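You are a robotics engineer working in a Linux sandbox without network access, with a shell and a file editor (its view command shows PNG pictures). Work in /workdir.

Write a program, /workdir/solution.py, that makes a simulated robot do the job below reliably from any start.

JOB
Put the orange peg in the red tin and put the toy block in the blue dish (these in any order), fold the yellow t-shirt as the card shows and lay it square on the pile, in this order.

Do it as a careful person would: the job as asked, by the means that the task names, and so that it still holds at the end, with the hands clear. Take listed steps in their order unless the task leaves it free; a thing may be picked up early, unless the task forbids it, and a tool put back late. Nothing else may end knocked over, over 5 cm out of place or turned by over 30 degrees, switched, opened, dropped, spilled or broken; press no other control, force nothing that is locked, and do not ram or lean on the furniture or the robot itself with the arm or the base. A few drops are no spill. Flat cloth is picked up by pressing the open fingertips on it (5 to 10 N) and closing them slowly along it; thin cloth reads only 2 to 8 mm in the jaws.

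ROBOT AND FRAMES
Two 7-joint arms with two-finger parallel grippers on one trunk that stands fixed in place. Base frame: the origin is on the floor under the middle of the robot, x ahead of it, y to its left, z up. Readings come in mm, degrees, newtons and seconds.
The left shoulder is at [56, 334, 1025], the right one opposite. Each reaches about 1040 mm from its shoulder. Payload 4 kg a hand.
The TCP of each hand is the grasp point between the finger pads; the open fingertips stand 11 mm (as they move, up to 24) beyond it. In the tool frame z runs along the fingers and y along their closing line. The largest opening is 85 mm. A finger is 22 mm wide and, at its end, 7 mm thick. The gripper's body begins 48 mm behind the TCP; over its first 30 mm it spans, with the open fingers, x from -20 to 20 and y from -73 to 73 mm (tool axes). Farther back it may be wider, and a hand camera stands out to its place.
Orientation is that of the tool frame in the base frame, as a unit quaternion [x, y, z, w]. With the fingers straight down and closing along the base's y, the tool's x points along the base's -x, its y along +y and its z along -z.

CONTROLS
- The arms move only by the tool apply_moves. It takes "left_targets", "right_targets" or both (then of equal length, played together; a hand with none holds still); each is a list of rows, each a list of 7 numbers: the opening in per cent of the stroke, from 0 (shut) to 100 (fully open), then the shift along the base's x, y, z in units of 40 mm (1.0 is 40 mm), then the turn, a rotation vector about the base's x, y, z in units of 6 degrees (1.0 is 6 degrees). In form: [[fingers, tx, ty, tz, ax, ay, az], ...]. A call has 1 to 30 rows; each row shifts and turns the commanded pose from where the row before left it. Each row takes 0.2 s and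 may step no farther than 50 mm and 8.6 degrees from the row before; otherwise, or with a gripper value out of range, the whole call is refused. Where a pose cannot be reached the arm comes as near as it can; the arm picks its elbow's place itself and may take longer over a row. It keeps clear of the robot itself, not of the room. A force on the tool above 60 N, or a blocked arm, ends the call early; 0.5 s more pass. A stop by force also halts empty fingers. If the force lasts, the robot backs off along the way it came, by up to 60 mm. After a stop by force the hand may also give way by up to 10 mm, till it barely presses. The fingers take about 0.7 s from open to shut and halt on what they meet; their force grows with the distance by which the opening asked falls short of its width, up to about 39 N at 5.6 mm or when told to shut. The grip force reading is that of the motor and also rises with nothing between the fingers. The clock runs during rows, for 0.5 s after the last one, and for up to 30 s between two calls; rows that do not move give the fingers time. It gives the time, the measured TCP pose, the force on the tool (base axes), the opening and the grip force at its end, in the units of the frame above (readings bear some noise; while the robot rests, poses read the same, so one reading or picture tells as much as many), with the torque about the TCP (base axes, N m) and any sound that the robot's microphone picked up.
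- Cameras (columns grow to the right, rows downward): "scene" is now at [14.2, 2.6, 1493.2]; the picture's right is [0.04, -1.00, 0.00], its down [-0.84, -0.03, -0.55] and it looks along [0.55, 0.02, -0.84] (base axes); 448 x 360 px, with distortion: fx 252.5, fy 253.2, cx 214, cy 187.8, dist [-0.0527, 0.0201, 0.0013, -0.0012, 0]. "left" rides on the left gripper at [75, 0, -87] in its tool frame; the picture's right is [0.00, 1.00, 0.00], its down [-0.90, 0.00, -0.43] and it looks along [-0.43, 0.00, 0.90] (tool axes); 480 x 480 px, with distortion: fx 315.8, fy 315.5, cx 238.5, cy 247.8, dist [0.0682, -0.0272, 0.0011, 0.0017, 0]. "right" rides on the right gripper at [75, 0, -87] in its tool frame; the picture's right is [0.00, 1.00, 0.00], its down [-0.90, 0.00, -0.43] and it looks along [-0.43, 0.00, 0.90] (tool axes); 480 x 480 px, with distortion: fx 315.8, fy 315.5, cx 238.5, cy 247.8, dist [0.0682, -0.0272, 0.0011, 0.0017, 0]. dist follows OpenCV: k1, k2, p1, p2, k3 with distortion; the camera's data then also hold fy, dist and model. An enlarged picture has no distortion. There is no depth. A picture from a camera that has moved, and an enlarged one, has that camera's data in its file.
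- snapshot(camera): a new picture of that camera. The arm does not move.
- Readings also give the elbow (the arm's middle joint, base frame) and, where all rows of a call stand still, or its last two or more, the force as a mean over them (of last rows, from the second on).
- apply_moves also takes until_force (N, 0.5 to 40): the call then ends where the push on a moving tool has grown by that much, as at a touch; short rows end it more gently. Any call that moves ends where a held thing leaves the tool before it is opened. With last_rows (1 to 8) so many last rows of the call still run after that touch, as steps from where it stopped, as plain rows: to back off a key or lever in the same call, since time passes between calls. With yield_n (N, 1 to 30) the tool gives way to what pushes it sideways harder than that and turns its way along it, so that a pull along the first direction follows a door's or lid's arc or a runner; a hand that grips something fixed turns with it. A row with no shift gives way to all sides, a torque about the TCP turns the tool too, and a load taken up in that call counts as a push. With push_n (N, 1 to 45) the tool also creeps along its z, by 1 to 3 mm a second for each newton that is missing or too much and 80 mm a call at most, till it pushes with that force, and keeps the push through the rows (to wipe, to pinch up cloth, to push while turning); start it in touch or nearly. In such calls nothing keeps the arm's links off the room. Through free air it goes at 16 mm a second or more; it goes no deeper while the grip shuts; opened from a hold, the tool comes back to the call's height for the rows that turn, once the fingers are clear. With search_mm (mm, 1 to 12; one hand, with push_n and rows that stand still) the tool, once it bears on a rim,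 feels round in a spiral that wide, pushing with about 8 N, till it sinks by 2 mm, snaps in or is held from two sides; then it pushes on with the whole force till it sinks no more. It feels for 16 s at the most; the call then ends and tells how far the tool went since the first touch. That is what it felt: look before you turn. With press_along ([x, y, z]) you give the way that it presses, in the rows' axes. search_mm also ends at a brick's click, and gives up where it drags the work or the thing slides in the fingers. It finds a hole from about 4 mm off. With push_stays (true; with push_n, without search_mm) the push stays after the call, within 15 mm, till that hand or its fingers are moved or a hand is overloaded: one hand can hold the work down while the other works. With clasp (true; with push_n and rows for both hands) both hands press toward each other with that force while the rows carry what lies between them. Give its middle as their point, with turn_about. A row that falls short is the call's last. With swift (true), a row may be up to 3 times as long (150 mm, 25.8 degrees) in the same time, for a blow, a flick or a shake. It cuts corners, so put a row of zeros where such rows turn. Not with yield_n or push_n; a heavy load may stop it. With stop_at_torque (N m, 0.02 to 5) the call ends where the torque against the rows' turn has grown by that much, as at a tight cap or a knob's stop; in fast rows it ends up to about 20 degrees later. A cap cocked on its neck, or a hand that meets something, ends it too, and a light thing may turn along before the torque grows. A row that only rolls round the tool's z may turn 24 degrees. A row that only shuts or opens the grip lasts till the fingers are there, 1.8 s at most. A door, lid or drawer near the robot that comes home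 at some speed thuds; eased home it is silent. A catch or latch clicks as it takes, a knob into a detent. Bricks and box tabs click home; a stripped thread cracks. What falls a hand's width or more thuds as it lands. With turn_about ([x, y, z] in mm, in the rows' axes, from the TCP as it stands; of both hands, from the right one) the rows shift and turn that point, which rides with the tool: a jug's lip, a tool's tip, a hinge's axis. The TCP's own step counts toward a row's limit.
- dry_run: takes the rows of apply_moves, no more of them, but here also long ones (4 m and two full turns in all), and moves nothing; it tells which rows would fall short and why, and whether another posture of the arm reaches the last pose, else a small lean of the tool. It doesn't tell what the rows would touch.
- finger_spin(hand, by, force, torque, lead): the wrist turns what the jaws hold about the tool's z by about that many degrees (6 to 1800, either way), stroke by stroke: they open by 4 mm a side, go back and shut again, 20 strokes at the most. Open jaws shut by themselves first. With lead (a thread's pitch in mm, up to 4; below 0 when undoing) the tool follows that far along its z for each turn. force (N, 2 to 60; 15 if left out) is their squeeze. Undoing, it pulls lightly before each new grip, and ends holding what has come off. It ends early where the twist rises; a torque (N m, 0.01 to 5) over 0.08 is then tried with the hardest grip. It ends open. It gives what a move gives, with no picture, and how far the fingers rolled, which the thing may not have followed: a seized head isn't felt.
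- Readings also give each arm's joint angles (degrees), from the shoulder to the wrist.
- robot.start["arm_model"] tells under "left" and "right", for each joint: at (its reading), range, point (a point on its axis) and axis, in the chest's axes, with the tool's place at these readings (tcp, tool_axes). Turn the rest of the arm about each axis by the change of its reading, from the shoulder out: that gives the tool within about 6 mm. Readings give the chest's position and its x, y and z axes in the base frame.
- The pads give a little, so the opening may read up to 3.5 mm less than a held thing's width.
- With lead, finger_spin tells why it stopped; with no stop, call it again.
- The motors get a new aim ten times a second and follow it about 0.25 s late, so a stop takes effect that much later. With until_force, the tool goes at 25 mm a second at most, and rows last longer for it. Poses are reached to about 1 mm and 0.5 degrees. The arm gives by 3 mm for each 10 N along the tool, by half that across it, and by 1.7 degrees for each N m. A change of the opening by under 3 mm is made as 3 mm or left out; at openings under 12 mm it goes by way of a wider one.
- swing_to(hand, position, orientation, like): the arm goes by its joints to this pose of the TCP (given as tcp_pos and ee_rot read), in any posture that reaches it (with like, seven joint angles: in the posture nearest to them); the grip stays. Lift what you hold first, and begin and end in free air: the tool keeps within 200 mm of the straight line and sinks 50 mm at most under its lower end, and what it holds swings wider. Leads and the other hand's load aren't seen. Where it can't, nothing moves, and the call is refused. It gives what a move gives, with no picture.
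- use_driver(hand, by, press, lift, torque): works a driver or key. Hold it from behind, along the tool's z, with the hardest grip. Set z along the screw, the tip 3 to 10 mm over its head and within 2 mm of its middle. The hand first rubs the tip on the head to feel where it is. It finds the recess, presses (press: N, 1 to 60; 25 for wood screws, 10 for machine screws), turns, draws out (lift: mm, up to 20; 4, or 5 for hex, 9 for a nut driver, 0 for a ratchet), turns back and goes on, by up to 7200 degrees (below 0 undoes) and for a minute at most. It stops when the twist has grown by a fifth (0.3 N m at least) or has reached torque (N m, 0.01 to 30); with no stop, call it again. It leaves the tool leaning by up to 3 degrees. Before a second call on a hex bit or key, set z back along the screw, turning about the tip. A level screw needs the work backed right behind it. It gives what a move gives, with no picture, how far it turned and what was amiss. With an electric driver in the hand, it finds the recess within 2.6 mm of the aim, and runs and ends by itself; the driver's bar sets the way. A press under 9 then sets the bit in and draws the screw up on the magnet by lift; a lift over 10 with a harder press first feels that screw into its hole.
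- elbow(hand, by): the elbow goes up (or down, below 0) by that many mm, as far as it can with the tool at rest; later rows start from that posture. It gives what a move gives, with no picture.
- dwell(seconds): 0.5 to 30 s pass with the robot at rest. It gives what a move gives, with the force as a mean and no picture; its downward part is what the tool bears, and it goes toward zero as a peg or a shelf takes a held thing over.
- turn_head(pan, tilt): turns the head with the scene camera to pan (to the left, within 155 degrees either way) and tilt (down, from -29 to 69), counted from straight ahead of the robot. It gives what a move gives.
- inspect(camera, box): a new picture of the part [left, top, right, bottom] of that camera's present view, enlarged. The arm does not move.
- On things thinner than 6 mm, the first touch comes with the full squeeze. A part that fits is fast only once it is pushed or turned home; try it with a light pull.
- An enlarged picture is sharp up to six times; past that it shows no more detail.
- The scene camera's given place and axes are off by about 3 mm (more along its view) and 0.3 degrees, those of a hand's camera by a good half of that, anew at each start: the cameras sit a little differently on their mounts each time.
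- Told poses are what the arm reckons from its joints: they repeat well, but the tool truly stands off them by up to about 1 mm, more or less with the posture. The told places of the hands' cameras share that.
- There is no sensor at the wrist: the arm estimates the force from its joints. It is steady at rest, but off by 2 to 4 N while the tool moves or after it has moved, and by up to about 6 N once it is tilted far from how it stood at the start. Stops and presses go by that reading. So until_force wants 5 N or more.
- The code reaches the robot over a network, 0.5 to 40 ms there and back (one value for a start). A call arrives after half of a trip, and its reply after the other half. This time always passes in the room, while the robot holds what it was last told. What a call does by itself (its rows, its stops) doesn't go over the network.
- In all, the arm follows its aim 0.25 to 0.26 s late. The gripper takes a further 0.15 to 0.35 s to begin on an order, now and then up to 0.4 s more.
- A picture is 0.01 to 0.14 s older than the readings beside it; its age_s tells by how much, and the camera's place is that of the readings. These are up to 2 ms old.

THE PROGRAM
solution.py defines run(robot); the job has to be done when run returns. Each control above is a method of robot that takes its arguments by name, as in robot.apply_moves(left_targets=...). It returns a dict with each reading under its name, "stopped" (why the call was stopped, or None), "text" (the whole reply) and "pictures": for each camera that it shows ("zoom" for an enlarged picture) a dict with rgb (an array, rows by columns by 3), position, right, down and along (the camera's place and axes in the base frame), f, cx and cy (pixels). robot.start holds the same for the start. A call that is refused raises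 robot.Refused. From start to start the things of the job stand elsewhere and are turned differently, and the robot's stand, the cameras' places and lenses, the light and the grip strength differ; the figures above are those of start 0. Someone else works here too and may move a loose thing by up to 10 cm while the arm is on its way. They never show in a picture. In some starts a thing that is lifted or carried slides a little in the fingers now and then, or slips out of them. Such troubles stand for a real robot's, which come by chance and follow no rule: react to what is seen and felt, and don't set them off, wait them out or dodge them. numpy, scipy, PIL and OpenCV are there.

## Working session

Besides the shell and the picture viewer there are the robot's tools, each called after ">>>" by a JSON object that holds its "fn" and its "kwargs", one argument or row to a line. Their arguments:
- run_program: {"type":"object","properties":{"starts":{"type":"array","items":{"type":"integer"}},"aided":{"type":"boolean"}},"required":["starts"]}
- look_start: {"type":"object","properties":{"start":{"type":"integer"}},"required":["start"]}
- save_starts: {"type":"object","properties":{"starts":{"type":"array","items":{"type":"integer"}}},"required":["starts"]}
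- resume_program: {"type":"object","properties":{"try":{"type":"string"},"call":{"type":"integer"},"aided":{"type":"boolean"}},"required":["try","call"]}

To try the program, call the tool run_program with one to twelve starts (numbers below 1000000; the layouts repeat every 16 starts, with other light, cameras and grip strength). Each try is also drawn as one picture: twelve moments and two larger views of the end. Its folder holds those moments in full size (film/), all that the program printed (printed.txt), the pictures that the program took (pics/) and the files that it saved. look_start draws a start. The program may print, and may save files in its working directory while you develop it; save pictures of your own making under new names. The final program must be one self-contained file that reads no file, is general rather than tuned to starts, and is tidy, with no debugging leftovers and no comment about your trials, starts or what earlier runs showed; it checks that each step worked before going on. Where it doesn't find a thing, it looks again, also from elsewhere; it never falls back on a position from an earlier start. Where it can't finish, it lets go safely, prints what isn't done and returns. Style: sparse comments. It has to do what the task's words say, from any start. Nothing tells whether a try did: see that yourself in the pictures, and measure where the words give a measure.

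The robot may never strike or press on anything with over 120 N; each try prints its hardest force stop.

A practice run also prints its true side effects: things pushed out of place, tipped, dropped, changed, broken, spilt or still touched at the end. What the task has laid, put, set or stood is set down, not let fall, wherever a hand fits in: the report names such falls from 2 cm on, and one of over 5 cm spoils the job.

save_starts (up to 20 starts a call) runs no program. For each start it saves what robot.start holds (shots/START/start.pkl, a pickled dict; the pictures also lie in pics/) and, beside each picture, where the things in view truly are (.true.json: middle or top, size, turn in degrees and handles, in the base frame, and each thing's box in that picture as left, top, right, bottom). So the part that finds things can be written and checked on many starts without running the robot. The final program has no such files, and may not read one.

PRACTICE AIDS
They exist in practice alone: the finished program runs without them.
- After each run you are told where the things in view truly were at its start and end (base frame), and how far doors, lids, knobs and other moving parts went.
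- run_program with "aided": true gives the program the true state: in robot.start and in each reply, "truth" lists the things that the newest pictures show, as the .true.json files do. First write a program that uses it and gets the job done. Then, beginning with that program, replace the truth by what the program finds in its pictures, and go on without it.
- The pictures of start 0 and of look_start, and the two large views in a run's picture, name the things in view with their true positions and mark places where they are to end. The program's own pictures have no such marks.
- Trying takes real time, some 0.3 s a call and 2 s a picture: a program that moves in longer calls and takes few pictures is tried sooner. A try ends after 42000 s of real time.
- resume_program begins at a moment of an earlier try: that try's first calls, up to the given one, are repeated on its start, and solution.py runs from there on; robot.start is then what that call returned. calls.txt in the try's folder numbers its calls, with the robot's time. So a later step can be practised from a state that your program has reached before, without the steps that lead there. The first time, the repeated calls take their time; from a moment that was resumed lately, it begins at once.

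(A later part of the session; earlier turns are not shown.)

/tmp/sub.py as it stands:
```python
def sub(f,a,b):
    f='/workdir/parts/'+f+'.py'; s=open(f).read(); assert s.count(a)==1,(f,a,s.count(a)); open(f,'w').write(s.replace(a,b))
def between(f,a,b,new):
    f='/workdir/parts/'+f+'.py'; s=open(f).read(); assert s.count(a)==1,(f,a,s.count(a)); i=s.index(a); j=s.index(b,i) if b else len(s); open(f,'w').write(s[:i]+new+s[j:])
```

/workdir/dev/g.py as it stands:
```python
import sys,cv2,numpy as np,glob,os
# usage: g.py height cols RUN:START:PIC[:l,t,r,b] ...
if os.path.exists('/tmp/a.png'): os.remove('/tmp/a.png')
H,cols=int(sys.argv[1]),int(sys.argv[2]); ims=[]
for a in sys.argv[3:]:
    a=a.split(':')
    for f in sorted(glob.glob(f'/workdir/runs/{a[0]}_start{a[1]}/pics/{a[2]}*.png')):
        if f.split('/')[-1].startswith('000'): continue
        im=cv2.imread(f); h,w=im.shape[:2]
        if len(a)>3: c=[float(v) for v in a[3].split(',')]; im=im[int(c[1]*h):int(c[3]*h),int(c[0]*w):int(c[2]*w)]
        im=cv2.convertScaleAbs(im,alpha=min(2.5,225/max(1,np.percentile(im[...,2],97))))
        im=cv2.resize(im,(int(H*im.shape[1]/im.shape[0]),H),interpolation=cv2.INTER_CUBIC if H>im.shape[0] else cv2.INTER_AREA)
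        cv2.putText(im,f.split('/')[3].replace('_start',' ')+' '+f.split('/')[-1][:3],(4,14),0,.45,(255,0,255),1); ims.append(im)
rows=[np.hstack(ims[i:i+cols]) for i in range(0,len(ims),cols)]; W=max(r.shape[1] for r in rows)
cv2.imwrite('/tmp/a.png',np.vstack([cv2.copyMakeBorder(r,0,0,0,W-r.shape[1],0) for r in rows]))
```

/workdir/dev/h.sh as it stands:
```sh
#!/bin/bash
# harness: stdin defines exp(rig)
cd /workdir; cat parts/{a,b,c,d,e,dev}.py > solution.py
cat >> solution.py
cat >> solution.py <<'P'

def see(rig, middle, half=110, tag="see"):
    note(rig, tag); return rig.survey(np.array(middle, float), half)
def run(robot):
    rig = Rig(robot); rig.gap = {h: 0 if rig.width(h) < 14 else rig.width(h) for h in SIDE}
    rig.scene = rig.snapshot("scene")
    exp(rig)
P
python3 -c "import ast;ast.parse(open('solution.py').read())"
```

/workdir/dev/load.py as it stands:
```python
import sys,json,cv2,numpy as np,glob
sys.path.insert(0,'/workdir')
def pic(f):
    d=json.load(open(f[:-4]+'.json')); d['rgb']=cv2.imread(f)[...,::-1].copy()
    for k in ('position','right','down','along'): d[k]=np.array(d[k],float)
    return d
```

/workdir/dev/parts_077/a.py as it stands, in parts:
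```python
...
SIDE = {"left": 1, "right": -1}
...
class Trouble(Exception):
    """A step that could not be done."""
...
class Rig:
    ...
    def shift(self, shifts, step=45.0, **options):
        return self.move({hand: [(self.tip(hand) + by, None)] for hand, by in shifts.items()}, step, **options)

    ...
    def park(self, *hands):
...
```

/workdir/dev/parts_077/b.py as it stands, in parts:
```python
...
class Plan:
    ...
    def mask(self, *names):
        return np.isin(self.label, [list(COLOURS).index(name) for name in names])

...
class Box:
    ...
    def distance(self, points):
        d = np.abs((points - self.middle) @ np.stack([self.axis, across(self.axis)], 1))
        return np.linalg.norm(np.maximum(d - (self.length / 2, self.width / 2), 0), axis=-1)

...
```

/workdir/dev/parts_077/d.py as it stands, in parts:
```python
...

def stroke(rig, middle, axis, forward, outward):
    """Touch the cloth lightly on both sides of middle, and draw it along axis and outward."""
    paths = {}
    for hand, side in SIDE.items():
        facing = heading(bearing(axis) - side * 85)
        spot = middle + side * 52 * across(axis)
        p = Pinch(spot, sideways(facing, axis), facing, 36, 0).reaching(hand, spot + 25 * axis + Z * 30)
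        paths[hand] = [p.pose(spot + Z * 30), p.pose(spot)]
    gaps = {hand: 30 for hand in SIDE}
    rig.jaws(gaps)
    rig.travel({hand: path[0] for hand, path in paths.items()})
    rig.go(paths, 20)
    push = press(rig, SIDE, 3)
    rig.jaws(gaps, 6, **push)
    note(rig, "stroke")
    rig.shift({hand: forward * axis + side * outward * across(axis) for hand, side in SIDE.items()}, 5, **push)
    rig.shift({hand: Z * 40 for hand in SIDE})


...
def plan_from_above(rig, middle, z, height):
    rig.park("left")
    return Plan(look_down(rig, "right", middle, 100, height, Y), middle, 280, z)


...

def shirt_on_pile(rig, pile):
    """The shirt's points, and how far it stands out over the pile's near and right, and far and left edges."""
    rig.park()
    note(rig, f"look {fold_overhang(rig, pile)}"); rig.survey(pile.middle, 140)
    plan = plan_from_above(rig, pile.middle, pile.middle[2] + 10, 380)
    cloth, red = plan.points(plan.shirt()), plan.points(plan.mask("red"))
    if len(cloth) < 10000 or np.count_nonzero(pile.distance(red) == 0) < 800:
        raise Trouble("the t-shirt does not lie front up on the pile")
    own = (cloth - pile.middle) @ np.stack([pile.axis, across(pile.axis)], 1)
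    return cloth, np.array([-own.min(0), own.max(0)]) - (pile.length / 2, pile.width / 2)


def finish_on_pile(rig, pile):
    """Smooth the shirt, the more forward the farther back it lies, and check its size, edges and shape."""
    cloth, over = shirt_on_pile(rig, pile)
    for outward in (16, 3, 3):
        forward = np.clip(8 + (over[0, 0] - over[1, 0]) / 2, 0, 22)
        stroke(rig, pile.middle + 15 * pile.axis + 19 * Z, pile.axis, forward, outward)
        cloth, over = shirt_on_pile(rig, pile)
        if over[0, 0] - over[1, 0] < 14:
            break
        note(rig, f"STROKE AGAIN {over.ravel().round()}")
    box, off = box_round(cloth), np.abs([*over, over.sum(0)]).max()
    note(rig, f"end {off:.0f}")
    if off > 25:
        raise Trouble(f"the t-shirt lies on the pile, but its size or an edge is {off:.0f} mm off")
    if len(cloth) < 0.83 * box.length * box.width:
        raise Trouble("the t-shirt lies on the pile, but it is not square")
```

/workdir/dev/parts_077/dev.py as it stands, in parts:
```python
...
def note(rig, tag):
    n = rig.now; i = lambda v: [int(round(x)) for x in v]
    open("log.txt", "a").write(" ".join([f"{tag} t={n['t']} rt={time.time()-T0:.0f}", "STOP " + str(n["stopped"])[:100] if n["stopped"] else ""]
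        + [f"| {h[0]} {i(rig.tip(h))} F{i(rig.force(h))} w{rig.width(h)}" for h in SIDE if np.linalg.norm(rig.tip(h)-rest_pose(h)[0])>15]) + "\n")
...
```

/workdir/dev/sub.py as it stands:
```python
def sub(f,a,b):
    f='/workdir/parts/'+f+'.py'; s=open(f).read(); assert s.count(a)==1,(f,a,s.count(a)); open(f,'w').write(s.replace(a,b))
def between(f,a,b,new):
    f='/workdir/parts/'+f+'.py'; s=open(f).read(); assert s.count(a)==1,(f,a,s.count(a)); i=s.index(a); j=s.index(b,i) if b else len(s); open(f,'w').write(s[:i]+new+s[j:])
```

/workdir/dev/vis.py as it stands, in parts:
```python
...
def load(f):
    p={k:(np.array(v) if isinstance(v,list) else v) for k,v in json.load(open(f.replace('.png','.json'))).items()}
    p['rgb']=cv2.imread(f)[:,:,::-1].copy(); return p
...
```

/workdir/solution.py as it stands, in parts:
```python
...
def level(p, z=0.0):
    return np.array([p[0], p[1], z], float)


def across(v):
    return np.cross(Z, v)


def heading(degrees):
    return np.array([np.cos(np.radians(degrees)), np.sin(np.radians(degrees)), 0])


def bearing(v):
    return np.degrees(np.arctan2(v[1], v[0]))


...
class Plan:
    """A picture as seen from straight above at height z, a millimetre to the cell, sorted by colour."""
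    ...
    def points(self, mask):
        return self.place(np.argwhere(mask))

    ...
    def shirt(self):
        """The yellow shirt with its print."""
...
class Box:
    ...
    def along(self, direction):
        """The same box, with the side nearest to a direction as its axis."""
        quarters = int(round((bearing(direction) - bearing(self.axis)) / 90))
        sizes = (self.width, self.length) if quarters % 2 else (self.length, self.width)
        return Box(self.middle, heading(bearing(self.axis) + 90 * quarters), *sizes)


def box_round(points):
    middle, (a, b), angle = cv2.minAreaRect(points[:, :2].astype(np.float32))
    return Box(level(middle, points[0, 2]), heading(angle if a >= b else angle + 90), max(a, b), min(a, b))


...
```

>>> {"fn": "run_program", "kwargs": {
  "starts": [114,115,116,117,118,119,120,121,122,123,124,125]
}}

```text
start 114: the program ran to its end; ended at 364 s after 223 calls; force stops 0; side effects: none; picture: runs/077_start114/film.png
truly, at the start (base frame, mm): orange peg middle [471.0, 388.0, 748.0], turned 29.0 degrees; red tin top [655.0, 385.0, 744.0], turned -90.0 degrees; toy block middle [770.0, -219.0, 756.0], turned -109.0 degrees; blue dish top [695.0, -370.0, 744.0], turned -90.0 degrees; yellow t-shirt middle [641.0, 57.0, 742.0], its own corners (two of the hem, then the upper outer ends) [[442.0, 215.0, 742.0], [430.0, -85.0, 742.0], [732.0, -177.0, 743.0], [751.0, 283.0, 743.0]], the middle of its top edge [821.0, 49.0, 742.0], 100% lying open; red tin middle [655.0, 385.0, 760.0], turned -90.0 degrees; folded green t-shirt middle [530.0, -330.0, 791.0], turned -90.0 degrees; folded cream t-shirt middle [532.0, -325.0, 770.0], turned -89.0 degrees; folded blue t-shirt middle [527.0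, -331.0, 750.0], turned -91.0 degrees
truly, at the end (base frame, mm): orange peg middle [657.0, 384.0, 752.0], turned 9.0 degrees; red tin top [655.0, 385.0, 744.0], turned -90.0 degrees; toy block middle [694.0, -372.0, 760.0], turned -93.0 degrees; blue dish top [695.0, -370.0, 744.0], turned -90.0 degrees; yellow t-shirt middle [519.0, -331.0, 814.0], its own corners (two of the hem, then the upper outer ends) [[607.0, -308.0, 815.0], [593.0, -364.0, 812.0], [519.0, -275.0, 811.0], [534.0, -390.0, 816.0]], the middle of its top edge [616.0, -339.0, 807.0], 25% lying open; folded green t-shirt middle [531.0, -330.0, 791.0], turned -90.0 degrees; folded cream t-shirt middle [532.0, -325.0, 770.0], turned -89.0 degrees; folded blue t-shirt middle [527.0, -331.0, 750.0], turned -91.0 degrees; red tin middle [655.0, 385.0, 760.0], turned -90.0 degrees; blue dish middle [695.0, -370.0, 750.0], turned -90.0 degrees

start 115: the program ran to its end; ended at 375 s after 233 calls; force stops 0; side effects: none; picture: runs/077_start115/film.png
truly, at the start (base frame, mm): orange peg middle [500.0, 358.0, 748.0], turned 108.0 degrees; red tin top [705.0, 385.0, 744.0], turned -90.0 degrees; toy block middle [663.0, -162.0, 756.0], turned 6.0 degrees; blue dish top [745.0, -370.0, 744.0], turned -90.0 degrees; yellow t-shirt middle [688.0, 54.0, 742.0], its own corners (two of the hem, then the upper outer ends) [[482.0, 203.0, 742.0], [484.0, -98.0, 743.0], [790.0, -176.0, 743.0], [787.0, 285.0, 743.0]], the middle of its top edge [868.0, 55.0, 742.0], 100% lying open; red tin middle [705.0, 385.0, 760.0], turned -90.0 degrees; folded green t-shirt middle [580.0, -330.0, 791.0], turned -90.0 degrees; folded cream t-shirt middle [582.0, -325.0, 770.0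], turned -89.0 degrees; folded blue t-shirt middle [577.0, -331.0, 750.0], turned -91.0 degrees; blue dish middle [745.0, -370.0, 750.0], turned -90.0 degrees
truly, at the end (base frame, mm): orange peg middle [707.0, 383.0, 752.0], turned -171.0 degrees; red tin top [705.0, 385.0, 744.0], turned -90.0 degrees; toy block middle [744.0, -369.0, 760.0], turned -3.0 degrees; blue dish top [745.0, -370.0, 744.0], turned -90.0 degrees; yellow t-shirt middle [571.0, -331.0, 814.0], its own corners (two of the hem, then the upper outer ends) [[644.0, -305.0, 810.0], [656.0, -333.0, 810.0], [555.0, -310.0, 808.0], [599.0, -368.0, 815.0]], the middle of its top edge [669.0, -325.0, 808.0], 26% lying open; folded green t-shirt middle [581.0, -330.0, 791.0], turned -90.0 degrees; folded cream t-shirt middle [582.0, -325.0, 770.0], turned -89.0 degrees; folded blue t-shirt middle [577.0, -331.0, 750.0], turned -91.0 degrees; red tin middle [705.0, 385.0, 760.0], turned -90.0 degrees; blue dish middle [745.0, -370.0, 750.0], turned -90.0 degrees

start 116: the program ran to its end; ended at 363 s after 221 calls; force stops 0; side effects: none; picture: runs/077_start116/film.png
truly, at the start (base frame, mm): orange peg middle [518.0, 287.0, 748.0], turned 12.0 degrees; red tin top [655.0, 385.0, 744.0], turned -90.0 degrees; toy block middle [693.0, -256.0, 756.0], turned 173.0 degrees; blue dish top [695.0, -370.0, 744.0], turned -90.0 degrees; yellow t-shirt middle [616.0, 59.0, 742.0], its own corners (two of the hem, then the upper outer ends) [[406.0, 202.0, 742.0], [416.0, -99.0, 742.0], [725.0, -167.0, 743.0], [709.0, 293.0, 743.0]], the middle of its top edge [796.0, 65.0, 742.0], 100% lying open; red tin middle [655.0, 385.0, 760.0], turned -90.0 degrees;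 folded green t-shirt middle [530.0, -330.0, 791.0], turned -90.0 degrees; folded cream t-shirt middle [532.0, -325.0, 770.0], turned -89.0 degrees; folded blue t-shirt middle [527.0, -331.0, 750.0], turned -91.0 degrees
truly, at the end (base frame, mm): orange peg middle [656.0, 383.0, 752.0], turned 7.0 degrees; red tin top [655.0, 385.0, 744.0], turned -90.0 degrees; toy block middle [696.0, -371.0, 760.0], turned 87.0 degrees; blue dish top [695.0, -370.0, 744.0], turned -90.0 degrees; yellow t-shirt middle [520.0, -329.0, 812.0], its own corners (two of the hem, then the upper outer ends) [[616.0, -305.0, 811.0], [611.0, -388.0, 808.0], [534.0, -286.0, 811.0], [537.0, -366.0, 811.0]], the middle of its top edge [614.0, -333.0, 812.0], 28% lying open; folded green t-shirt middle [531.0, -330.0, 791.0], turned -90.0 degrees; folded cream t-shirt middle [532.0, -325.0, 770.0], turned -89.0 degrees; folded blue t-shirt middle [527.0, -331.0, 750.0], turned -91.0 degrees; red tin middle [655.0, 385.0, 760.0], turned -90.0 degrees; blue dish middle [695.0, -370.0, 750.0], turned -90.0 degrees

start 117: the program ran to its end; ended at 359 s after 231 calls; force stops 0; side effects: none; picture: runs/077_start117/film.png
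truly, at the start (base frame, mm): orange peg middle [545.0, 478.0, 748.0], turned -103.0 degrees; red tin top [655.0, 385.0, 744.0], turned -90.0 degrees; toy block middle [713.0, -223.0, 756.0], turned 2.0 degrees; blue dish top [695.0, -370.0, 744.0], turned -90.0 degrees; yellow t-shirt middle [629.0, 51.0, 742.0], its own corners (two of the hem, then the upper outer ends) [[437.0, 217.0, 742.0], [412.0, -83.0, 742.0], [711.0, -187.0, 743.0], [748.0, 272.0, 743.0]], the middle of its top edge [808.0, 36.0, 742.0], 100% lying open; folded green t-shirt middle [530.0, -330.0, 791.0], turned -90.0 degrees; folded cream t-shirt middle [532.0, -325.0, 770.0], turned -89.0 degrees; folded blue t-shirt middle [527.0, -331.0, 750.0], turned -91.0 degrees; blue dish middle [695.0, -370.0, 750.0], turned -90.0 degrees; red tin middle [655.0, 385.0, 760.0], turned -90.0 degrees
truly, at the end (base frame, mm): orange peg middle [658.0, 385.0, 752.0], turned -177.0 degrees; red tin top [655.0, 385.0, 744.0], turned -90.0 degrees; toy block middle [694.0, -370.0, 760.0], turned -2.0 degrees; blue dish top [695.0, -370.0, 744.0], turned -90.0 degrees; yellow t-shirt middle [519.0, -326.0, 813.0], its own corners (two of the hem, then the upper outer ends) [[606.0, -292.0, 811.0], [595.0, -363.0, 812.0], [517.0, -267.0, 811.0], [550.0, -355.0, 812.0]], the middle of its top edge [611.0, -335.0, 808.0], 27% lying open; folded green t-shirt middle [531.0, -330.0, 791.0], turned -90.0 degrees; folded cream t-shirt middle [532.0, -325.0, 770.0], turned -89.0 degrees; folded blue t-shirt middle [527.0, -331.0, 750.0], turned -91.0 degrees; red tin middle [655.0, 385.0, 760.0], turned -90.0 degrees; blue dish middle [695.0, -370.0, 750.0], turned -90.0 degrees

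start 118: the program ran to its end; ended at 359 s after 225 calls; force stops 0; side effects: none; picture: runs/077_start118/film.png
truly, at the start (base frame, mm): orange peg middle [560.0, 444.0, 748.0], turned 9.0 degrees; red tin top [655.0, 335.0, 744.0], turned -90.0 degrees; toy block middle [776.0, -267.0, 756.0], turned 148.0 degrees; blue dish top [695.0, -420.0, 744.0], turned -90.0 degrees; yellow t-shirt middle [625.0, -10.0, 742.0], its own corners (two of the hem, then the upper outer ends) [[420.0, 141.0, 742.0], [420.0, -161.0, 743.0], [726.0, -240.0, 743.0], [726.0, 220.0, 743.0]], the middle of its top edge [805.0, -10.0, 742.0], 100% lying open; red tin middle [655.0, 335.0, 760.0], turned -90.0 degrees; folded green t-shirt middle [530.0, -380.0, 791.0], turned -90.0 degrees; folded cream t-shirt middle [532.0, -375.0, 770.0], turned -89.0 degrees; folded blue t-shirt middle [527.0, -381.0, 750.0], turned -91.0 degrees; blue dish middle [695.0, -420.0, 750.0], turned -90.0 degrees
truly, at the end (base frame, mm): orange peg middle [661.0, 335.0, 752.0], turned 1.0 degrees; red tin top [655.0, 335.0, 744.0], turned -90.0 degrees; toy block middle [692.0, -421.0, 760.0], turned 173.0 degrees; blue dish top [695.0, -420.0, 744.0], turned -90.0 degrees; yellow t-shirt middle [524.0, -390.0, 812.0], its own corners (two of the hem, then the upper outer ends) [[603.0, -325.0, 812.0], [626.0, -414.0, 811.0], [532.0, -340.0, 809.0], [547.0, -428.0, 815.0]], the middle of its top edge [617.0, -384.0, 808.0], 28% lying open; folded green t-shirt middle [532.0, -380.0, 791.0], turned -89.0 degrees; folded cream t-shirt middle [532.0, -375.0, 770.0], turned -89.0 degrees; folded blue t-shirt middle [527.0, -381.0, 750.0], turned -91.0 degrees;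 blue dish middle [695.0, -420.0, 750.0], turned -90.0 degrees; red tin middle [655.0, 335.0, 760.0], turned -90.0 degrees

start 119: the program ran to its end; ended at 350 s after 219 calls; force stops 0; side effects: none; picture: runs/077_start119/film.png
truly, at the start (base frame, mm): orange peg middle [493.0, 303.0, 748.0], turned -118.0 degrees; red tin top [614.0, 363.0, 744.0], turned 75.0 degrees; toy block middle [586.0, -161.0, 756.0], turned 158.0 degrees; blue dish top [695.0, -370.0, 744.0], turned -90.0 degrees; yellow t-shirt middle [625.0, 40.0, 742.0], its own corners (two of the hem, then the upper outer ends) [[420.0, 191.0, 742.0], [420.0, -111.0, 743.0], [726.0, -190.0, 743.0], [726.0, 270.0, 743.0]], the middle of its top edge [805.0, 40.0, 742.0], 100% lying open; folded green t-shirt middle [530.0, -330.0, 791.0], turned -90.0 degrees; folded cream t-shirt middle [532.0, -325.0, 770.0], turned -89.0 degrees; folded blue t-shirt middle [527.0, -331.0, 750.0], turned -91.0 degrees; red tin middle [614.0, 363.0, 760.0], turned 75.0 degrees; blue dish middle [695.0, -370.0, 750.0], turned -90.0 degrees
truly, at the end (base frame, mm): orange peg middle [617.0, 362.0, 752.0], turned -177.0 degrees; red tin top [614.0, 363.0, 744.0], turned 75.0 degrees; toy block middle [692.0, -372.0, 760.0], turned 177.0 degrees; blue dish top [695.0, -370.0, 744.0], turned -90.0 degrees; yellow t-shirt middle [507.0, -329.0, 818.0], its own corners (two of the hem, then the upper outer ends) [[591.0, -297.0, 816.0], [574.0, -372.0, 812.0], [518.0, -283.0, 810.0], [515.0, -381.0, 816.0]], the middle of its top edge [600.0, -321.0, 810.0], 24% lying open; folded green t-shirt middle [531.0, -330.0, 791.0], turned -90.0 degrees; folded cream t-shirt middle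 [532.0, -325.0, 770.0], turned -89.0 degrees; folded blue t-shirt middle [527.0, -331.0, 750.0], turned -91.0 degrees; red tin middle [614.0, 363.0, 760.0], turned 75.0 degrees; blue dish middle [695.0, -370.0, 750.0], turned -90.0 degrees

start 120: the program ran to its end; ended at 368 s after 236 calls; force stops 0; side effects: none; picture: runs/077_start120/film.png
truly, at the start (base frame, mm): orange peg middle [476.0, 276.0, 748.0], turned -175.0 degrees; red tin top [655.0, 335.0, 744.0], turned -90.0 degrees; toy block middle [749.0, -312.0, 756.0], turned 1.0 degrees; blue dish top [695.0, -420.0, 744.0], turned -90.0 degrees; yellow t-shirt middle [625.0, -10.0, 742.0], its own corners (two of the hem, then the upper outer ends) [[420.0, 141.0, 742.0], [420.0, -161.0, 743.0], [726.0, -240.0, 743.0], [726.0, 220.0, 743.0]], the middle of its top edge [805.0, -10.0, 742.0], 100% lying open; red tin middle [655.0, 335.0, 760.0], turned -90.0 degrees; folded green t-shirt middle [530.0, -380.0, 791.0], turned -90.0 degrees; folded cream t-shirt middle [532.0, -375.0, 770.0], turned -89.0 degrees; folded blue t-shirt middle [527.0, -381.0, 750.0], turned -91.0 degrees; blue dish middle [695.0, -420.0, 750.0], turned -90.0 degrees
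truly, at the end (base frame, mm): orange peg middle [659.0, 334.0, 752.0], turned -176.0 degrees; red tin top [655.0, 335.0, 744.0], turned -90.0 degrees; toy block middle [697.0, -419.0, 760.0], turned 82.0 degrees; blue dish top [695.0, -420.0, 744.0], turned -90.0 degrees; yellow t-shirt middle [525.0, -380.0, 812.0], its own corners (two of the hem, then the upper outer ends) [[614.0, -348.0, 810.0], [616.0, -404.0, 810.0], [536.0, -347.0, 809.0], [540.0, -425.0, 815.0]], the middle of its top edge [622.0, -378.0, 808.0], 28% lying open; folded green t-shirt middle [531.0, -380.0, 791.0], turned -90.0 degrees; folded cream t-shirt middle [532.0, -375.0, 770.0], turned -89.0 degrees; folded blue t-shirt middle [527.0, -381.0, 750.0], turned -91.0 degrees; blue dish middle [695.0, -420.0, 750.0], turned -90.0 degrees; red tin middle [655.0, 335.0, 760.0], turned -90.0 degrees

start 121: the program ran to its end; ended at 380 s after 236 calls; force stops 0; side effects: none; picture: runs/077_start121/film.png
truly, at the start (base frame, mm): orange peg middle [451.0, 206.0, 748.0], turned -103.0 degrees; red tin top [655.0, 285.0, 744.0], turned -90.0 degrees; toy block middle [728.0, -354.0, 756.0], turned 131.0 degrees; blue dish top [695.0, -470.0, 744.0], turned -90.0 degrees; yellow t-shirt middle [626.0, -39.0, 742.0], its own corners (two of the hem, then the upper outer ends) [[418.0, 107.0, 742.0], [424.0, -194.0, 742.0], [732.0, -267.0, 743.0], [722.0, 193.0, 743.0]], the middle of its top edge [806.0, -35.0, 742.0], 100% lying open; folded green t-shirt middle [530.0, -430.0, 791.0], turned -90.0 degrees; folded cream t-shirt middle [532.0, -425.0, 770.0], turned -89.0 degrees; folded blue t-shirt middle [527.0, -431.0, 750.0], turned -91.0 degrees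; red tin middle [655.0, 285.0, 760.0], turned -90.0 degrees; blue dish middle [695.0, -470.0, 750.0], turned -90.0 degrees
truly, at the end (base frame, mm): orange peg middle [662.0, 284.0, 752.0], turned 175.0 degrees; red tin top [655.0, 285.0, 744.0], turned -90.0 degrees; toy block middle [697.0, -470.0, 760.0], turned 168.0 degrees; blue dish top [695.0, -470.0, 744.0], turned -90.0 degrees; yellow t-shirt middle [512.0, -437.0, 814.0], its own corners (two of the hem, then the upper outer ends) [[603.0, -410.0, 810.0], [601.0, -466.0, 813.0], [528.0, -380.0, 810.0], [521.0, -487.0, 817.0]], the middle of its top edge [602.0, -442.0, 811.0], 26% lying open; folded green t-shirt middle [531.0, -430.0, 791.0], turned -90.0 degrees; folded cream t-shirt middle [532.0, -425.0, 770.0], turned -89.0 degrees; folded blue t-shirt middle [527.0, -431.0, 750.0], turned -91.0 degrees; blue dish middle [695.0, -470.0, 750.0], turned -90.0 degrees; red tin middle [655.0, 285.0, 760.0], turned -90.0 degrees

start 122: the program ran to its end; ended at 354 s after 223 calls; force stops 0; side effects: none; picture: runs/077_start122/film.png
truly, at the start (base frame, mm): orange peg middle [478.0, 402.0, 748.0], turned 177.0 degrees; red tin top [655.0, 285.0, 744.0], turned -90.0 degrees; toy block middle [766.0, -326.0, 756.0], turned 104.0 degrees; blue dish top [695.0, -470.0, 744.0], turned -90.0 degrees; yellow t-shirt middle [639.0, -38.0, 742.0], its own corners (two of the hem, then the upper outer ends) [[437.0, 116.0, 742.0], [431.0, -185.0, 742.0], [735.0, -270.0, 743.0], [744.0, 190.0, 743.0]], the middle of its top edge [819.0, -42.0, 742.0], 100% lying open; folded green t-shirt middle [530.0, -430.0, 791.0], turned -90.0 degrees; folded cream t-shirt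 middle [532.0, -425.0, 770.0], turned -89.0 degrees; folded blue t-shirt middle [527.0, -431.0, 750.0], turned -91.0 degrees; red tin middle [655.0, 285.0, 760.0], turned -90.0 degrees; blue dish middle [695.0, -470.0, 750.0], turned -90.0 degrees
truly, at the end (base frame, mm): orange peg middle [659.0, 283.0, 752.0], turned 171.0 degrees; red tin top [655.0, 285.0, 744.0], turned -90.0 degrees; toy block middle [696.0, -472.0, 760.0], turned 78.0 degrees; blue dish top [695.0, -470.0, 744.0], turned -90.0 degrees; yellow t-shirt middle [517.0, -430.0, 814.0], its own corners (two of the hem, then the upper outer ends) [[603.0, -413.0, 814.0], [600.0, -457.0, 809.0], [542.0, -446.0, 806.0], [517.0, -475.0, 813.0]], the middle of its top edge [608.0, -427.0, 811.0], 25% lying open; folded green t-shirt middle [531.0, -430.0, 791.0], turned -90.0 degrees; folded cream t-shirt middle [532.0, -425.0, 770.0], turned -89.0 degrees; folded blue t-shirt middle [527.0, -431.0, 750.0], turned -91.0 degrees; blue dish middle [695.0, -470.0, 750.0], turned -90.0 degrees; red tin middle [655.0, 285.0, 760.0], turned -90.0 degrees

start 123: the program ran to its end; ended at 350 s after 223 calls; force stops 0; side effects: none; picture: runs/077_start123/film.png
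truly, at the start (base frame, mm): orange peg middle [473.0, 322.0, 748.0], turned -24.0 degrees; red tin top [655.0, 385.0, 744.0], turned -90.0 degrees; toy block middle [561.0, -155.0, 756.0], turned -71.0 degrees; blue dish top [770.0, -289.0, 744.0], turned 100.0 degrees; yellow t-shirt middle [625.0, 40.0, 742.0], its own corners (two of the hem, then the upper outer ends) [[420.0, 191.0, 742.0], [420.0, -111.0, 743.0], [726.0, -190.0, 743.0], [726.0, 270.0, 743.0]], the middle of its top edge [805.0, 40.0, 742.0], 100% lying open; folded green t-shirt middle [531.0, -330.0, 791.0], turned -90.0 degrees; folded cream t-shirt middle [532.0, -325.0, 770.0], turned -89.0 degrees; folded blue t-shirt middle [527.0, -331.0, 750.0], turned -91.0 degrees; red tin middle [655.0, 385.0, 760.0], turned -90.0 degrees
truly, at the end (base frame, mm): orange peg middle [656.0, 384.0, 752.0], turned 9.0 degrees; red tin top [655.0, 385.0, 744.0], turned -90.0 degrees; toy block middle [769.0, -290.0, 760.0], turned -87.0 degrees; blue dish top [770.0, -289.0, 744.0], turned 100.0 degrees; yellow t-shirt middle [517.0, -330.0, 813.0], its own corners (two of the hem, then the upper outer ends) [[603.0, -316.0, 811.0], [589.0, -359.0, 814.0], [535.0, -290.0, 809.0], [520.0, -384.0, 815.0]], the middle of its top edge [614.0, -328.0, 807.0], 27% lying open; folded green t-shirt middle [531.0, -330.0, 791.0], turned -90.0 degrees; folded cream t-shirt middle [532.0, -325.0, 770.0], turned -89.0 degrees; folded blue t-shirt middle [527.0, -331.0, 750.0], turned -91.0 degrees; red tin middle [655.0, 385.0, 760.0], turned -90.0 degrees

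start 124: the program ran to its end; ended at 355 s after 221 calls; force stops 0; side effects: none; picture: runs/077_start124/film.png
truly, at the start (base frame, mm): orange peg middle [522.0, 347.0, 748.0], turned -69.0 degrees; red tin top [655.0, 385.0, 744.0], turned -90.0 degrees; toy block middle [722.0, -219.0, 756.0], turned 92.0 degrees; blue dish top [744.0, -325.0, 744.0], turned -180.0 degrees; yellow t-shirt middle [624.0, 67.0, 742.0], its own corners (two of the hem, then the upper outer ends) [[416.0, 213.0, 742.0], [422.0, -88.0, 742.0], [730.0, -161.0, 743.0], [720.0, 299.0, 743.0]], the middle of its top edge [804.0, 71.0, 742.0], 100% lying open; folded green t-shirt middle [546.0, -338.0, 791.0], turned -86.0 degrees; folded cream t-shirt middle [546.0, -330.0, 770.0], turned -85.0 degrees; folded blue t-shirt middle [542.0, -338.0, 750.0], turned -87.0 degrees; red tin middle [655.0, 385.0, 760.0], turned -90.0 degrees; blue dish middle [744.0, -325.0, 750.0], turned -180.0 degrees
truly, at the end (base frame, mm): orange peg middle [654.0, 382.0, 752.0], turned 1.0 degrees; red tin top [655.0, 385.0, 744.0], turned -90.0 degrees; toy block middle [744.0, -324.0, 760.0], turned -179.0 degrees; blue dish top [744.0, -325.0, 744.0], turned -180.0 degrees; yellow t-shirt middle [533.0, -337.0, 812.0], its own corners (two of the hem, then the upper outer ends) [[626.0, -280.0, 812.0], [632.0, -375.0, 812.0], [533.0, -286.0, 809.0], [553.0, -375.0, 813.0]], the middle of its top edge [625.0, -344.0, 808.0], 29% lying open; folded green t-shirt middle [546.0, -338.0, 791.0], turned -86.0 degrees; folded cream t-shirt middle [546.0, -330.0, 770.0], turned -85.0 degrees; folded blue t-shirt middle [542.0, -338.0, 750.0], turned -87.0 degrees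; red tin middle [655.0, 385.0, 760.0], turned -90.0 degrees

start 125: the program ran to its end; ended at 381 s after 231 calls; force stops 0; side effects: none; picture: runs/077_start125/film.png
truly, at the start (base frame, mm): orange peg middle [599.0, 328.0, 748.0], turned 24.0 degrees; red tin top [568.0, 482.0, 744.0], turned -106.0 degrees; toy block middle [725.0, -206.0, 756.0], turned 108.0 degrees; blue dish top [695.0, -320.0, 744.0], turned -90.0 degrees; yellow t-shirt middle [625.0, 90.0, 742.0], its own corners (two of the hem, then the upper outer ends) [[420.0, 241.0, 742.0], [420.0, -61.0, 743.0], [726.0, -140.0, 743.0], [726.0, 320.0, 743.0]], the middle of its top edge [805.0, 90.0, 742.0], 100% lying open; red tin middle [568.0, 482.0, 760.0], turned -106.0 degrees; folded green t-shirt middle [530.0, -280.0, 791.0], turned -90.0 degrees; folded cream t-shirt middle [532.0, -275.0, 770.0], turned -89.0 degrees; folded blue t-shirt middle [527.0, -281.0, 750.0], turned -91.0 degrees
truly, at the end (base frame, mm): orange peg middle [570.0, 482.0, 752.0], turned 19.0 degrees; red tin top [568.0, 482.0, 744.0], turned -106.0 degrees; toy block middle [692.0, -323.0, 760.0], turned -179.0 degrees; blue dish top [695.0, -320.0, 744.0], turned -90.0 degrees; yellow t-shirt middle [522.0, -273.0, 813.0], its own corners (two of the hem, then the upper outer ends) [[605.0, -255.0, 810.0], [581.0, -328.0, 809.0], [538.0, -226.0, 810.0], [550.0, -316.0, 817.0]], the middle of its top edge [618.0, -282.0, 803.0], 26% lying open; red tin middle [568.0, 482.0, 760.0], turned -106.0 degrees; folded green t-shirt middle [531.0, -280.0, 791.0], turned -90.0 degrees; folded cream t-shirt middle [532.0, -275.0, 770.0], turned -89.0 degrees; folded blue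 t-shirt middle [527.0, -281.0, 750.0], turned -91.0 degrees; blue dish middle [695.0, -320.0, 750.0], turned -90.0 degrees
```

```bash
cd /workdir && python3 dev/fin2.py 077
```

```text
114 near/far/right/left [-2  0 -5 -4] 192 x 167 turn -3 fill 0.92
115 near/far/right/left [ 0 -4  7 -1] 188 x 176 turn 6 fill 0.92
116 near/far/right/left [0 0 5 4] 189 x 185 turn -5 fill 0.92
117 near/far/right/left [-2 -6  5  9] 191 x 194 turn 0 fill 0.91
118 near/far/right/left [ 2 10 17  2] 194 x 180 turn 10 fill 0.92
119 near/far/right/left [  0 -16   2   5] 178 x 184 turn -4 fill 0.89
120 near/far/right/left [-6  2 -2  2] 196 x 180 turn 0 fill 0.92
121 near/far/right/left [  0 -14   2  -9] 188 x 169 turn -2 fill 0.92
122 near/far/right/left [-4 -2 -2 -5] 190 x 170 turn -1 fill 0.91
123 near/far/right/left [ 4 -2  2  2] 192 x 182 turn -5 fill 0.91
124 near/far/right/left [  0 -11   4   4] 187 x 186 turn 1 fill 0.95
125 near/far/right/left [-2  6  1 11] 195 x 184 turn -7 fill 0.90
```

View /tmp/a.png

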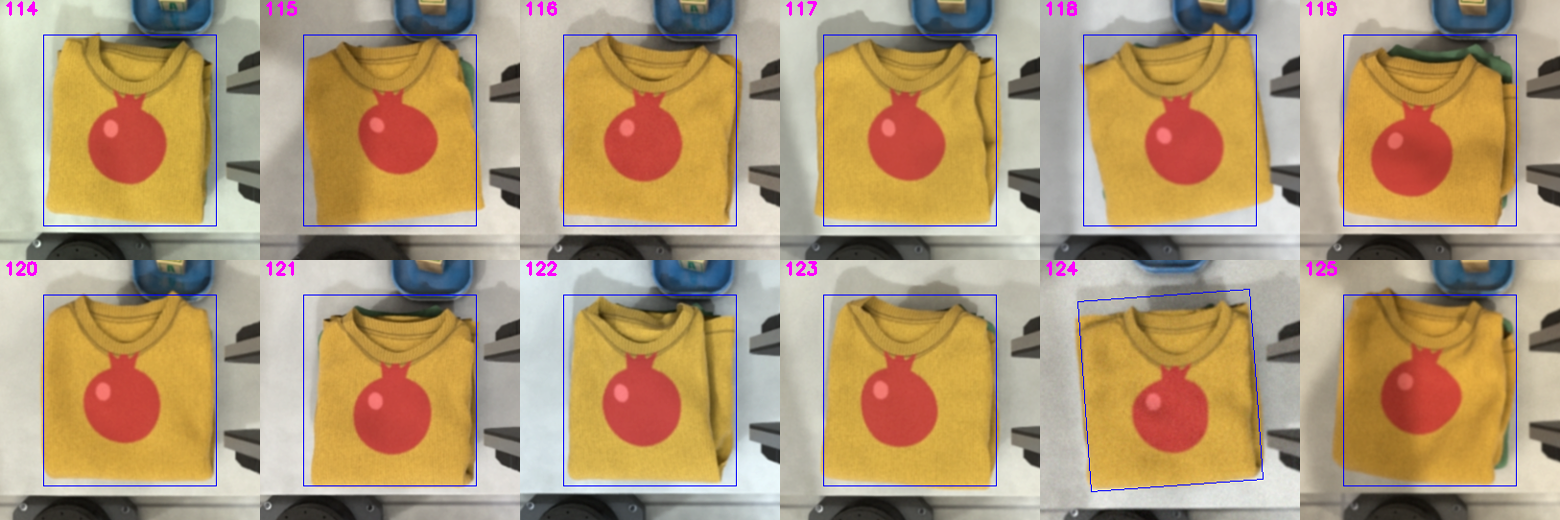

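```bash
cd /workdir && cat > dev/turns.py <<'E'
import sys,re; sys.path[:0]=['/workdir/dev','/workdir']
from load import *
from solution import *
for r in [r for k in sys.argv[1].split(',') for r in sorted(glob.glob(f'/workdir/runs/{k}*'),key=lambda r:int(r.split('start')[-1]))]:
    n=int(r.split('start')[-1])
    T={t['name']:t for t in json.load(open(f'/workdir/shots/{n%16}/pics/000_scene.true.json'))['things'] if 'centre' in t}['folded green t-shirt']
    pile=Box(level(T['centre'],801),heading(T['yaw']+90),199,180); o=[]
    for f in sorted(glob.glob(r+'/pics/*right.png'))[-5:]:
        p=pic(f)
        if p['position'][2]<1080 or '/000' in f: continue
        plan=Plan(p,pile.middle,135,812); c=plan.points(plan.shirt())
        if len(c)<15000: continue
        own=(c-pile.middle)@np.stack([pile.axis,across(pile.axis)],1)
        ext=np.r_[-own[:,0].min()-99.5,own[:,0].max()-99.5,-own[:,1].min()-90,own[:,1].max()-90]; b=box_round(c).along(X)
        e=[own[np.abs(own[:,1]-v)<10,0].min() for v in (-50,50)]
        o.append('%3d %3d %3d %3d'%tuple(ext.round())+' %dx%d t%3.0f f%3.0f'%(b.length,b.width,bearing(b.axis)-bearing(pile.axis),np.degrees(np.arctan((e[0]-e[1])/100))))
    print(n,' | '.join(o))
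E
python3 dev/turns.py 077,074; tail -14 runs/077_start118/calls.txt | tr '\n' ';'
```

```text
114  -2  -2  -6  -5 190x165 t -5 f -3 |  -2   0  -5  -4 192x167 t -3 f -5
115   4  -4   7  -3 190x176 t  6 f  6 |   0  -4   7  -1 188x176 t  6 f  6
116   2   0   6   4 191x183 t -5 f -5 |   0   0   5   4 189x185 t -5 f -5
117   4 -10   5   6 190x188 t -2 f -2 |  -2  -6   5   9 191x194 t  0 f -2
118   2  12  16  -9 198x174 t  8 f  7 |   2  10  17   2 194x180 t 10 f  7
119   6 -26   2   1 172x180 t -5 f -4 |   0 -16   2   5 178x184 t -4 f -4
120  -4   2   1  -2 197x177 t -1 f -2 |  -6   2  -2   2 196x180 t  0 f -2
121  14 -22  -1 -12 190x166 t  0 f  5 |   6 -18   2 -11 187x167 t -1 f  1 |   0 -14   2  -9 188x169 t -2 f  0
122  -2  -8  -2  -9 189x166 t -1 f -1 |  -4  -2  -2  -5 190x170 t -1 f -1
123   8 -12   2  -3 192x177 t -5 f -4 |   4  -2   2   2 192x182 t -5 f -5
124   4 -13   4  -2 189x181 t  0 f -0 |   0 -11   4   4 187x186 t  1 f -0
125   0   8  -3  11 197x184 t -8 f -5 |  -2   6   1  11 195x184 t -7 f -4
84   4  -6   1  -5 195x174 t -1 f  1 |   0  -6   4  -5 193x179 t  0 f  1
91  -6   6   5  -8 195x176 t  2 f  2 |  -6   6   6  -2 193x182 t  3 f  3
100   6 -16   2  -7 189x172 t  1 f -1 |  -2  -8   1  -1 189x178 t  1 f  0
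103   6 -16   3   1 185x184 t -4 f -3 |  -2 -12   3   3 183x186 t -2 f -2
104   0   8  -1 -16 201x162 t  3 f  5 |   0   6  -1 -15 198x163 t  3 f  5
105  -4   0   2  -5 195x177 t  0 f  0 |  -6   0   5  -3 191x181 t -1 f -1
106   0  -4   8 -11 194x177 t  0 f -3 |  -4  -4   8 -10 191x178 t  0 f -3
108   9 -29  -2  10 173x190 t -4 f -3 |   3 -22   1  11 173x191 t -4 f -5 |   1 -17   0  11 178x190 t -4 f -6
109   4 -10  -3   2 192x174 t -2 f -3 |   2  -8  -3   8 192x179 t -3 f -5
110  22 -18  -2  15 202x193 t  0 f  6
111   2 -12   2  -3 189x179 t  0 f -1 |   0  -6   3  -4 192x178 t  2 f  0
112  14 -14   0  -6 191x178 t  4 f  5 |   4 -10  -2   0 192x177 t  0 f  0
212 328.9 s apply_moves;213 332.7 s swing_to;214 336.1 s apply_moves;215 336.1 s snapshot;216 337.3 s apply_moves;217 342.2 s apply_moves;218 343.4 s apply_moves;219 345.1 s apply_moves;220 346.4 s apply_moves;221 347.1 s apply_moves;222 352.0 s apply_moves;223 355.3 s apply_moves;224 355.3 s snapshot;225 358.8 s apply_moves;
```

```bash
cd /workdir/dev && python3 - <<'E'
from sub import *
sub('d','''def stroke(rig, middle, axis, forward, outward):
    """Touch the cloth lightly on both sides of middle, and draw it along axis and outward."""''','''def stroke(rig, middle, axis, forward, outward):
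    """Touch the cloth lightly on both sides of middle, and draw it outward and, by hand -> mm, along axis."""''')
sub('d','''    rig.shift({hand: forward * axis + side''','''    rig.shift({hand: forward[hand] * axis + side''')
between('d','def shirt_on_pile','','''def shirt_on_pile(rig, pile):
    """The shirt's overhang at the near and right, and far and left edges, its turn, and how well it fills its box."""
    rig.park()
    plan = plan_from_above(rig, pile.middle, pile.middle[2] + 10, 380)
    cloth, red = plan.points(plan.shirt()), plan.points(plan.mask("red"))
    if len(cloth) < 10000 or np.count_nonzero(pile.distance(red) == 0) < 800:
        raise Trouble("the t-shirt does not lie front up on the pile")
    own = (cloth - pile.middle) @ np.stack([pile.axis, across(pile.axis), Z], 1)
    box = box_round(own).along(X)
    over = np.array([-own.min(0), own.max(0)])[:, :2] - (pile.length / 2, pile.width / 2)
    note(rig, f"look {over.ravel().round()} {bearing(box.axis):.0f} {box.length:.0f}x{box.width:.0f}")
    return over, bearing(box.axis), len(cloth) / (box.length * box.width)


def finish_on_pile(rig, pile):
    """Stroke the shirt smooth and square with the pile, and check its size, edges and shape."""
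    over, skew, filled = shirt_on_pile(rig, pile)
    for outward in (16, 3, 3):
        ahead = np.clip(outward / 2 + (over[0, 0] - over[1, 0]) / 2, 0, 22)
        forward = {hand: ahead + side * np.clip(1.5 * skew, -13, 13) for hand, side in SIDE.items()}
        stroke(rig, pile.middle + 15 * pile.axis + 19 * Z, pile.axis, forward, outward)
        over, skew, filled = shirt_on_pile(rig, pile)
        if over[0, 0] - over[1, 0] < 14 and abs(skew) < 6:
            break
        note(rig, f"STROKE AGAIN {over.ravel().round()}")
    off = np.abs([*over, over.sum(0)]).max()
    note(rig, f"end {off:.0f}")
    if off > 25:
        raise Trouble(f"the t-shirt lies on the pile, but its size or an edge is {off:.0f} mm off")
    if filled < 0.83:
        raise Trouble("the t-shirt lies on the pile, but it is not square")
''')
sub('d','np.clip(outward / 2 + (over','np.clip(8 + (over')
E
cd ..; grep snapshot runs/077_start125/calls.txt | tail -2; dev/h.sh <<'E'
def exp(rig):
    y = -380 if rig.now["t"] < 340 else -280
    finish_on_pile(rig, Box(np.array([530.5, y, 801.]), X, 199, 180))
E
```

```text
221 358.8 s snapshot
230 377.8 s snapshot
```

>>> {"fn": "resume_program", "kwargs": {
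  "try": "077_start118",
  "call": 215
}}

```text
start 118: the program ran to its end; ended at 403 s after 31 calls; force stops 0; side effects: none; picture: runs/078_start118/film.png
truly, at the start (base frame, mm): orange peg middle [560.0, 444.0, 748.0], turned 9.0 degrees; red tin top [655.0, 335.0, 744.0], turned -90.0 degrees; toy block middle [776.0, -267.0, 756.0], turned 148.0 degrees; blue dish top [695.0, -420.0, 744.0], turned -90.0 degrees; yellow t-shirt middle [625.0, -10.0, 742.0], its own corners (two of the hem, then the upper outer ends) [[420.0, 141.0, 742.0], [420.0, -161.0, 743.0], [726.0, -240.0, 743.0], [726.0, 220.0, 743.0]], the middle of its top edge [805.0, -10.0, 742.0], 100% lying open; red tin middle [655.0, 335.0, 760.0], turned -90.0 degrees; folded green t-shirt middle [530.0, -380.0, 791.0], turned -90.0 degrees; folded cream t-shirt middle [532.0, -375.0, 770.0], turned -89.0 degrees; folded blue t-shirt middle [527.0, -381.0, 750.0], turned -91.0 degrees; blue dish middle [695.0, -420.0, 750.0], turned -90.0 degrees
truly, at the end (base frame, mm): orange peg middle [661.0, 335.0, 752.0], turned 1.0 degrees; red tin top [655.0, 335.0, 744.0], turned -90.0 degrees; toy block middle [692.0, -421.0, 760.0], turned 173.0 degrees; blue dish top [695.0, -420.0, 744.0], turned -90.0 degrees; yellow t-shirt middle [528.0, -389.0, 812.0], its own corners (two of the hem, then the upper outer ends) [[606.0, -336.0, 813.0], [627.0, -415.0, 812.0], [535.0, -339.0, 809.0], [549.0, -428.0, 814.0]], the middle of its top edge [622.0, -392.0, 809.0], 27% lying open; folded green t-shirt middle [532.0, -380.0, 791.0], turned -90.0 degrees; folded cream t-shirt middle [532.0, -375.0, 770.0], turned -89.0 degrees; folded blue t-shirt middle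 [527.0, -381.0, 750.0], turned -91.0 degrees; blue dish middle [695.0, -420.0, 750.0], turned -90.0 degrees; red tin middle [655.0, 335.0, 760.0], turned -90.0 degrees
```

>>> {"fn": "resume_program", "kwargs": {
  "try": "077_start125",
  "call": 221
}}

```text
start 125: the program ran to its end; ended at 385 s after 13 calls; force stops 0; side effects: none; picture: runs/079_start125/film.png
truly, at the start (base frame, mm): orange peg middle [599.0, 328.0, 748.0], turned 24.0 degrees; red tin top [568.0, 482.0, 744.0], turned -106.0 degrees; toy block middle [725.0, -206.0, 756.0], turned 108.0 degrees; blue dish top [695.0, -320.0, 744.0], turned -90.0 degrees; yellow t-shirt middle [625.0, 90.0, 742.0], its own corners (two of the hem, then the upper outer ends) [[420.0, 241.0, 742.0], [420.0, -61.0, 743.0], [726.0, -140.0, 743.0], [726.0, 320.0, 743.0]], the middle of its top edge [805.0, 90.0, 742.0], 100% lying open; red tin middle [568.0, 482.0, 760.0], turned -106.0 degrees; folded green t-shirt middle [530.0, -280.0, 791.0], turned -90.0 degrees; folded cream t-shirt middle [532.0, -275.0, 770.0], turned -89.0 degrees; folded blue t-shirt middle [527.0, -281.0, 750.0], turned -91.0 degrees
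truly, at the end (base frame, mm): orange peg middle [570.0, 482.0, 752.0], turned 19.0 degrees; red tin top [568.0, 482.0, 744.0], turned -106.0 degrees; toy block middle [692.0, -323.0, 760.0], turned -179.0 degrees; blue dish top [695.0, -320.0, 744.0], turned -90.0 degrees; yellow t-shirt middle [524.0, -273.0, 813.0], its own corners (two of the hem, then the upper outer ends) [[605.0, -254.0, 810.0], [584.0, -328.0, 809.0], [538.0, -227.0, 810.0], [554.0, -316.0, 817.0]], the middle of its top edge [620.0, -276.0, 803.0], 27% lying open; folded green t-shirt middle [531.0, -280.0, 791.0], turned -90.0 degrees; folded cream t-shirt middle [532.0, -275.0, 770.0], turned -89.0 degrees; folded blue t-shirt middle [527.0, -281.0, 750.0], turned -91.0 degrees; red tin middle [568.0, 482.0, 760.0], turned -106.0 degrees; blue dish middle [695.0, -320.0, 750.0], turned -90.0 degrees
```

```bash
cd /workdir && cat runs/078_start118/log.txt runs/079_start125/log.txt | cut -c1-130; python3 dev/g.py 260 7 '078:118:*right:.2,.1,.8,.7' '079:125:*right:.2,.1,.8,.7'
```

```text
look [ 2. 17. 12. -8.] 8 200x175 t=342.7 rt=1182  | r [530, -470, 987] F[1, 1, 1] w39.6
stroke t=351.9 rt=1226  | l [546, -337, 817] F[2, 0, 1] w29.9 | r [547, -423, 822] F[1, 2, 1] w29.7
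look [-5. 14.  9. -4.] 7 192x180 t=362.5 rt=1284  | r [530, -471, 988] F[0, 2, 0] w29.7
STROKE AGAIN [-5. 14.  9. -4.] t=362.5 rt=1284  | r [530, -471, 988] F[0, 2, 0] w29.7
stroke t=372.1 rt=1319  | l [546, -337, 816] F[0, 0, 1] w29.9 | r [547, -423, 825] F[1, 2, 2] w29.7
look [-7. 14. 11. -5.] 6 193x180 t=382.9 rt=1359  | r [530, -470, 987] F[1, 0, 0] w29.7
STROKE AGAIN [-7. 14. 11. -5.] t=382.9 rt=1359  | r [530, -470, 987] F[1, 0, 0] w29.7
stroke t=391.8 rt=1396  | l [546, -337, 816] F[0, 0, 2] w29.9 | r [546, -423, 825] F[1, 0, 1] w29.7
look [-8. 13. 11. -4.] 6 193x180 t=403.2 rt=1432  | r [530, -469, 988] F[0, 1, 1] w29.7
end 13 t=403.2 rt=1432  | r [530, -469, 988] F[0, 1, 1] w29.7
look [ 1. -3.  9. 11.] -8 198x186 t=365.5 rt=1545  | r [531, -369, 988] F[0, 1, -1] w40.5
stroke t=374.5 rt=1586  | l [546, -237, 824] F[0, 0, 3] w30.4 | r [546, -324, 816] F[-1, 1, 2] w30.4
look [-6.  2.  6. 10.] -5 195x188 t=384.8 rt=1641  | r [530, -370, 987] F[0, 0, -1] w30.4
end 12 t=384.8 rt=1641  | r [530, -370, 987] F[0, 0, -1] w30.4
```

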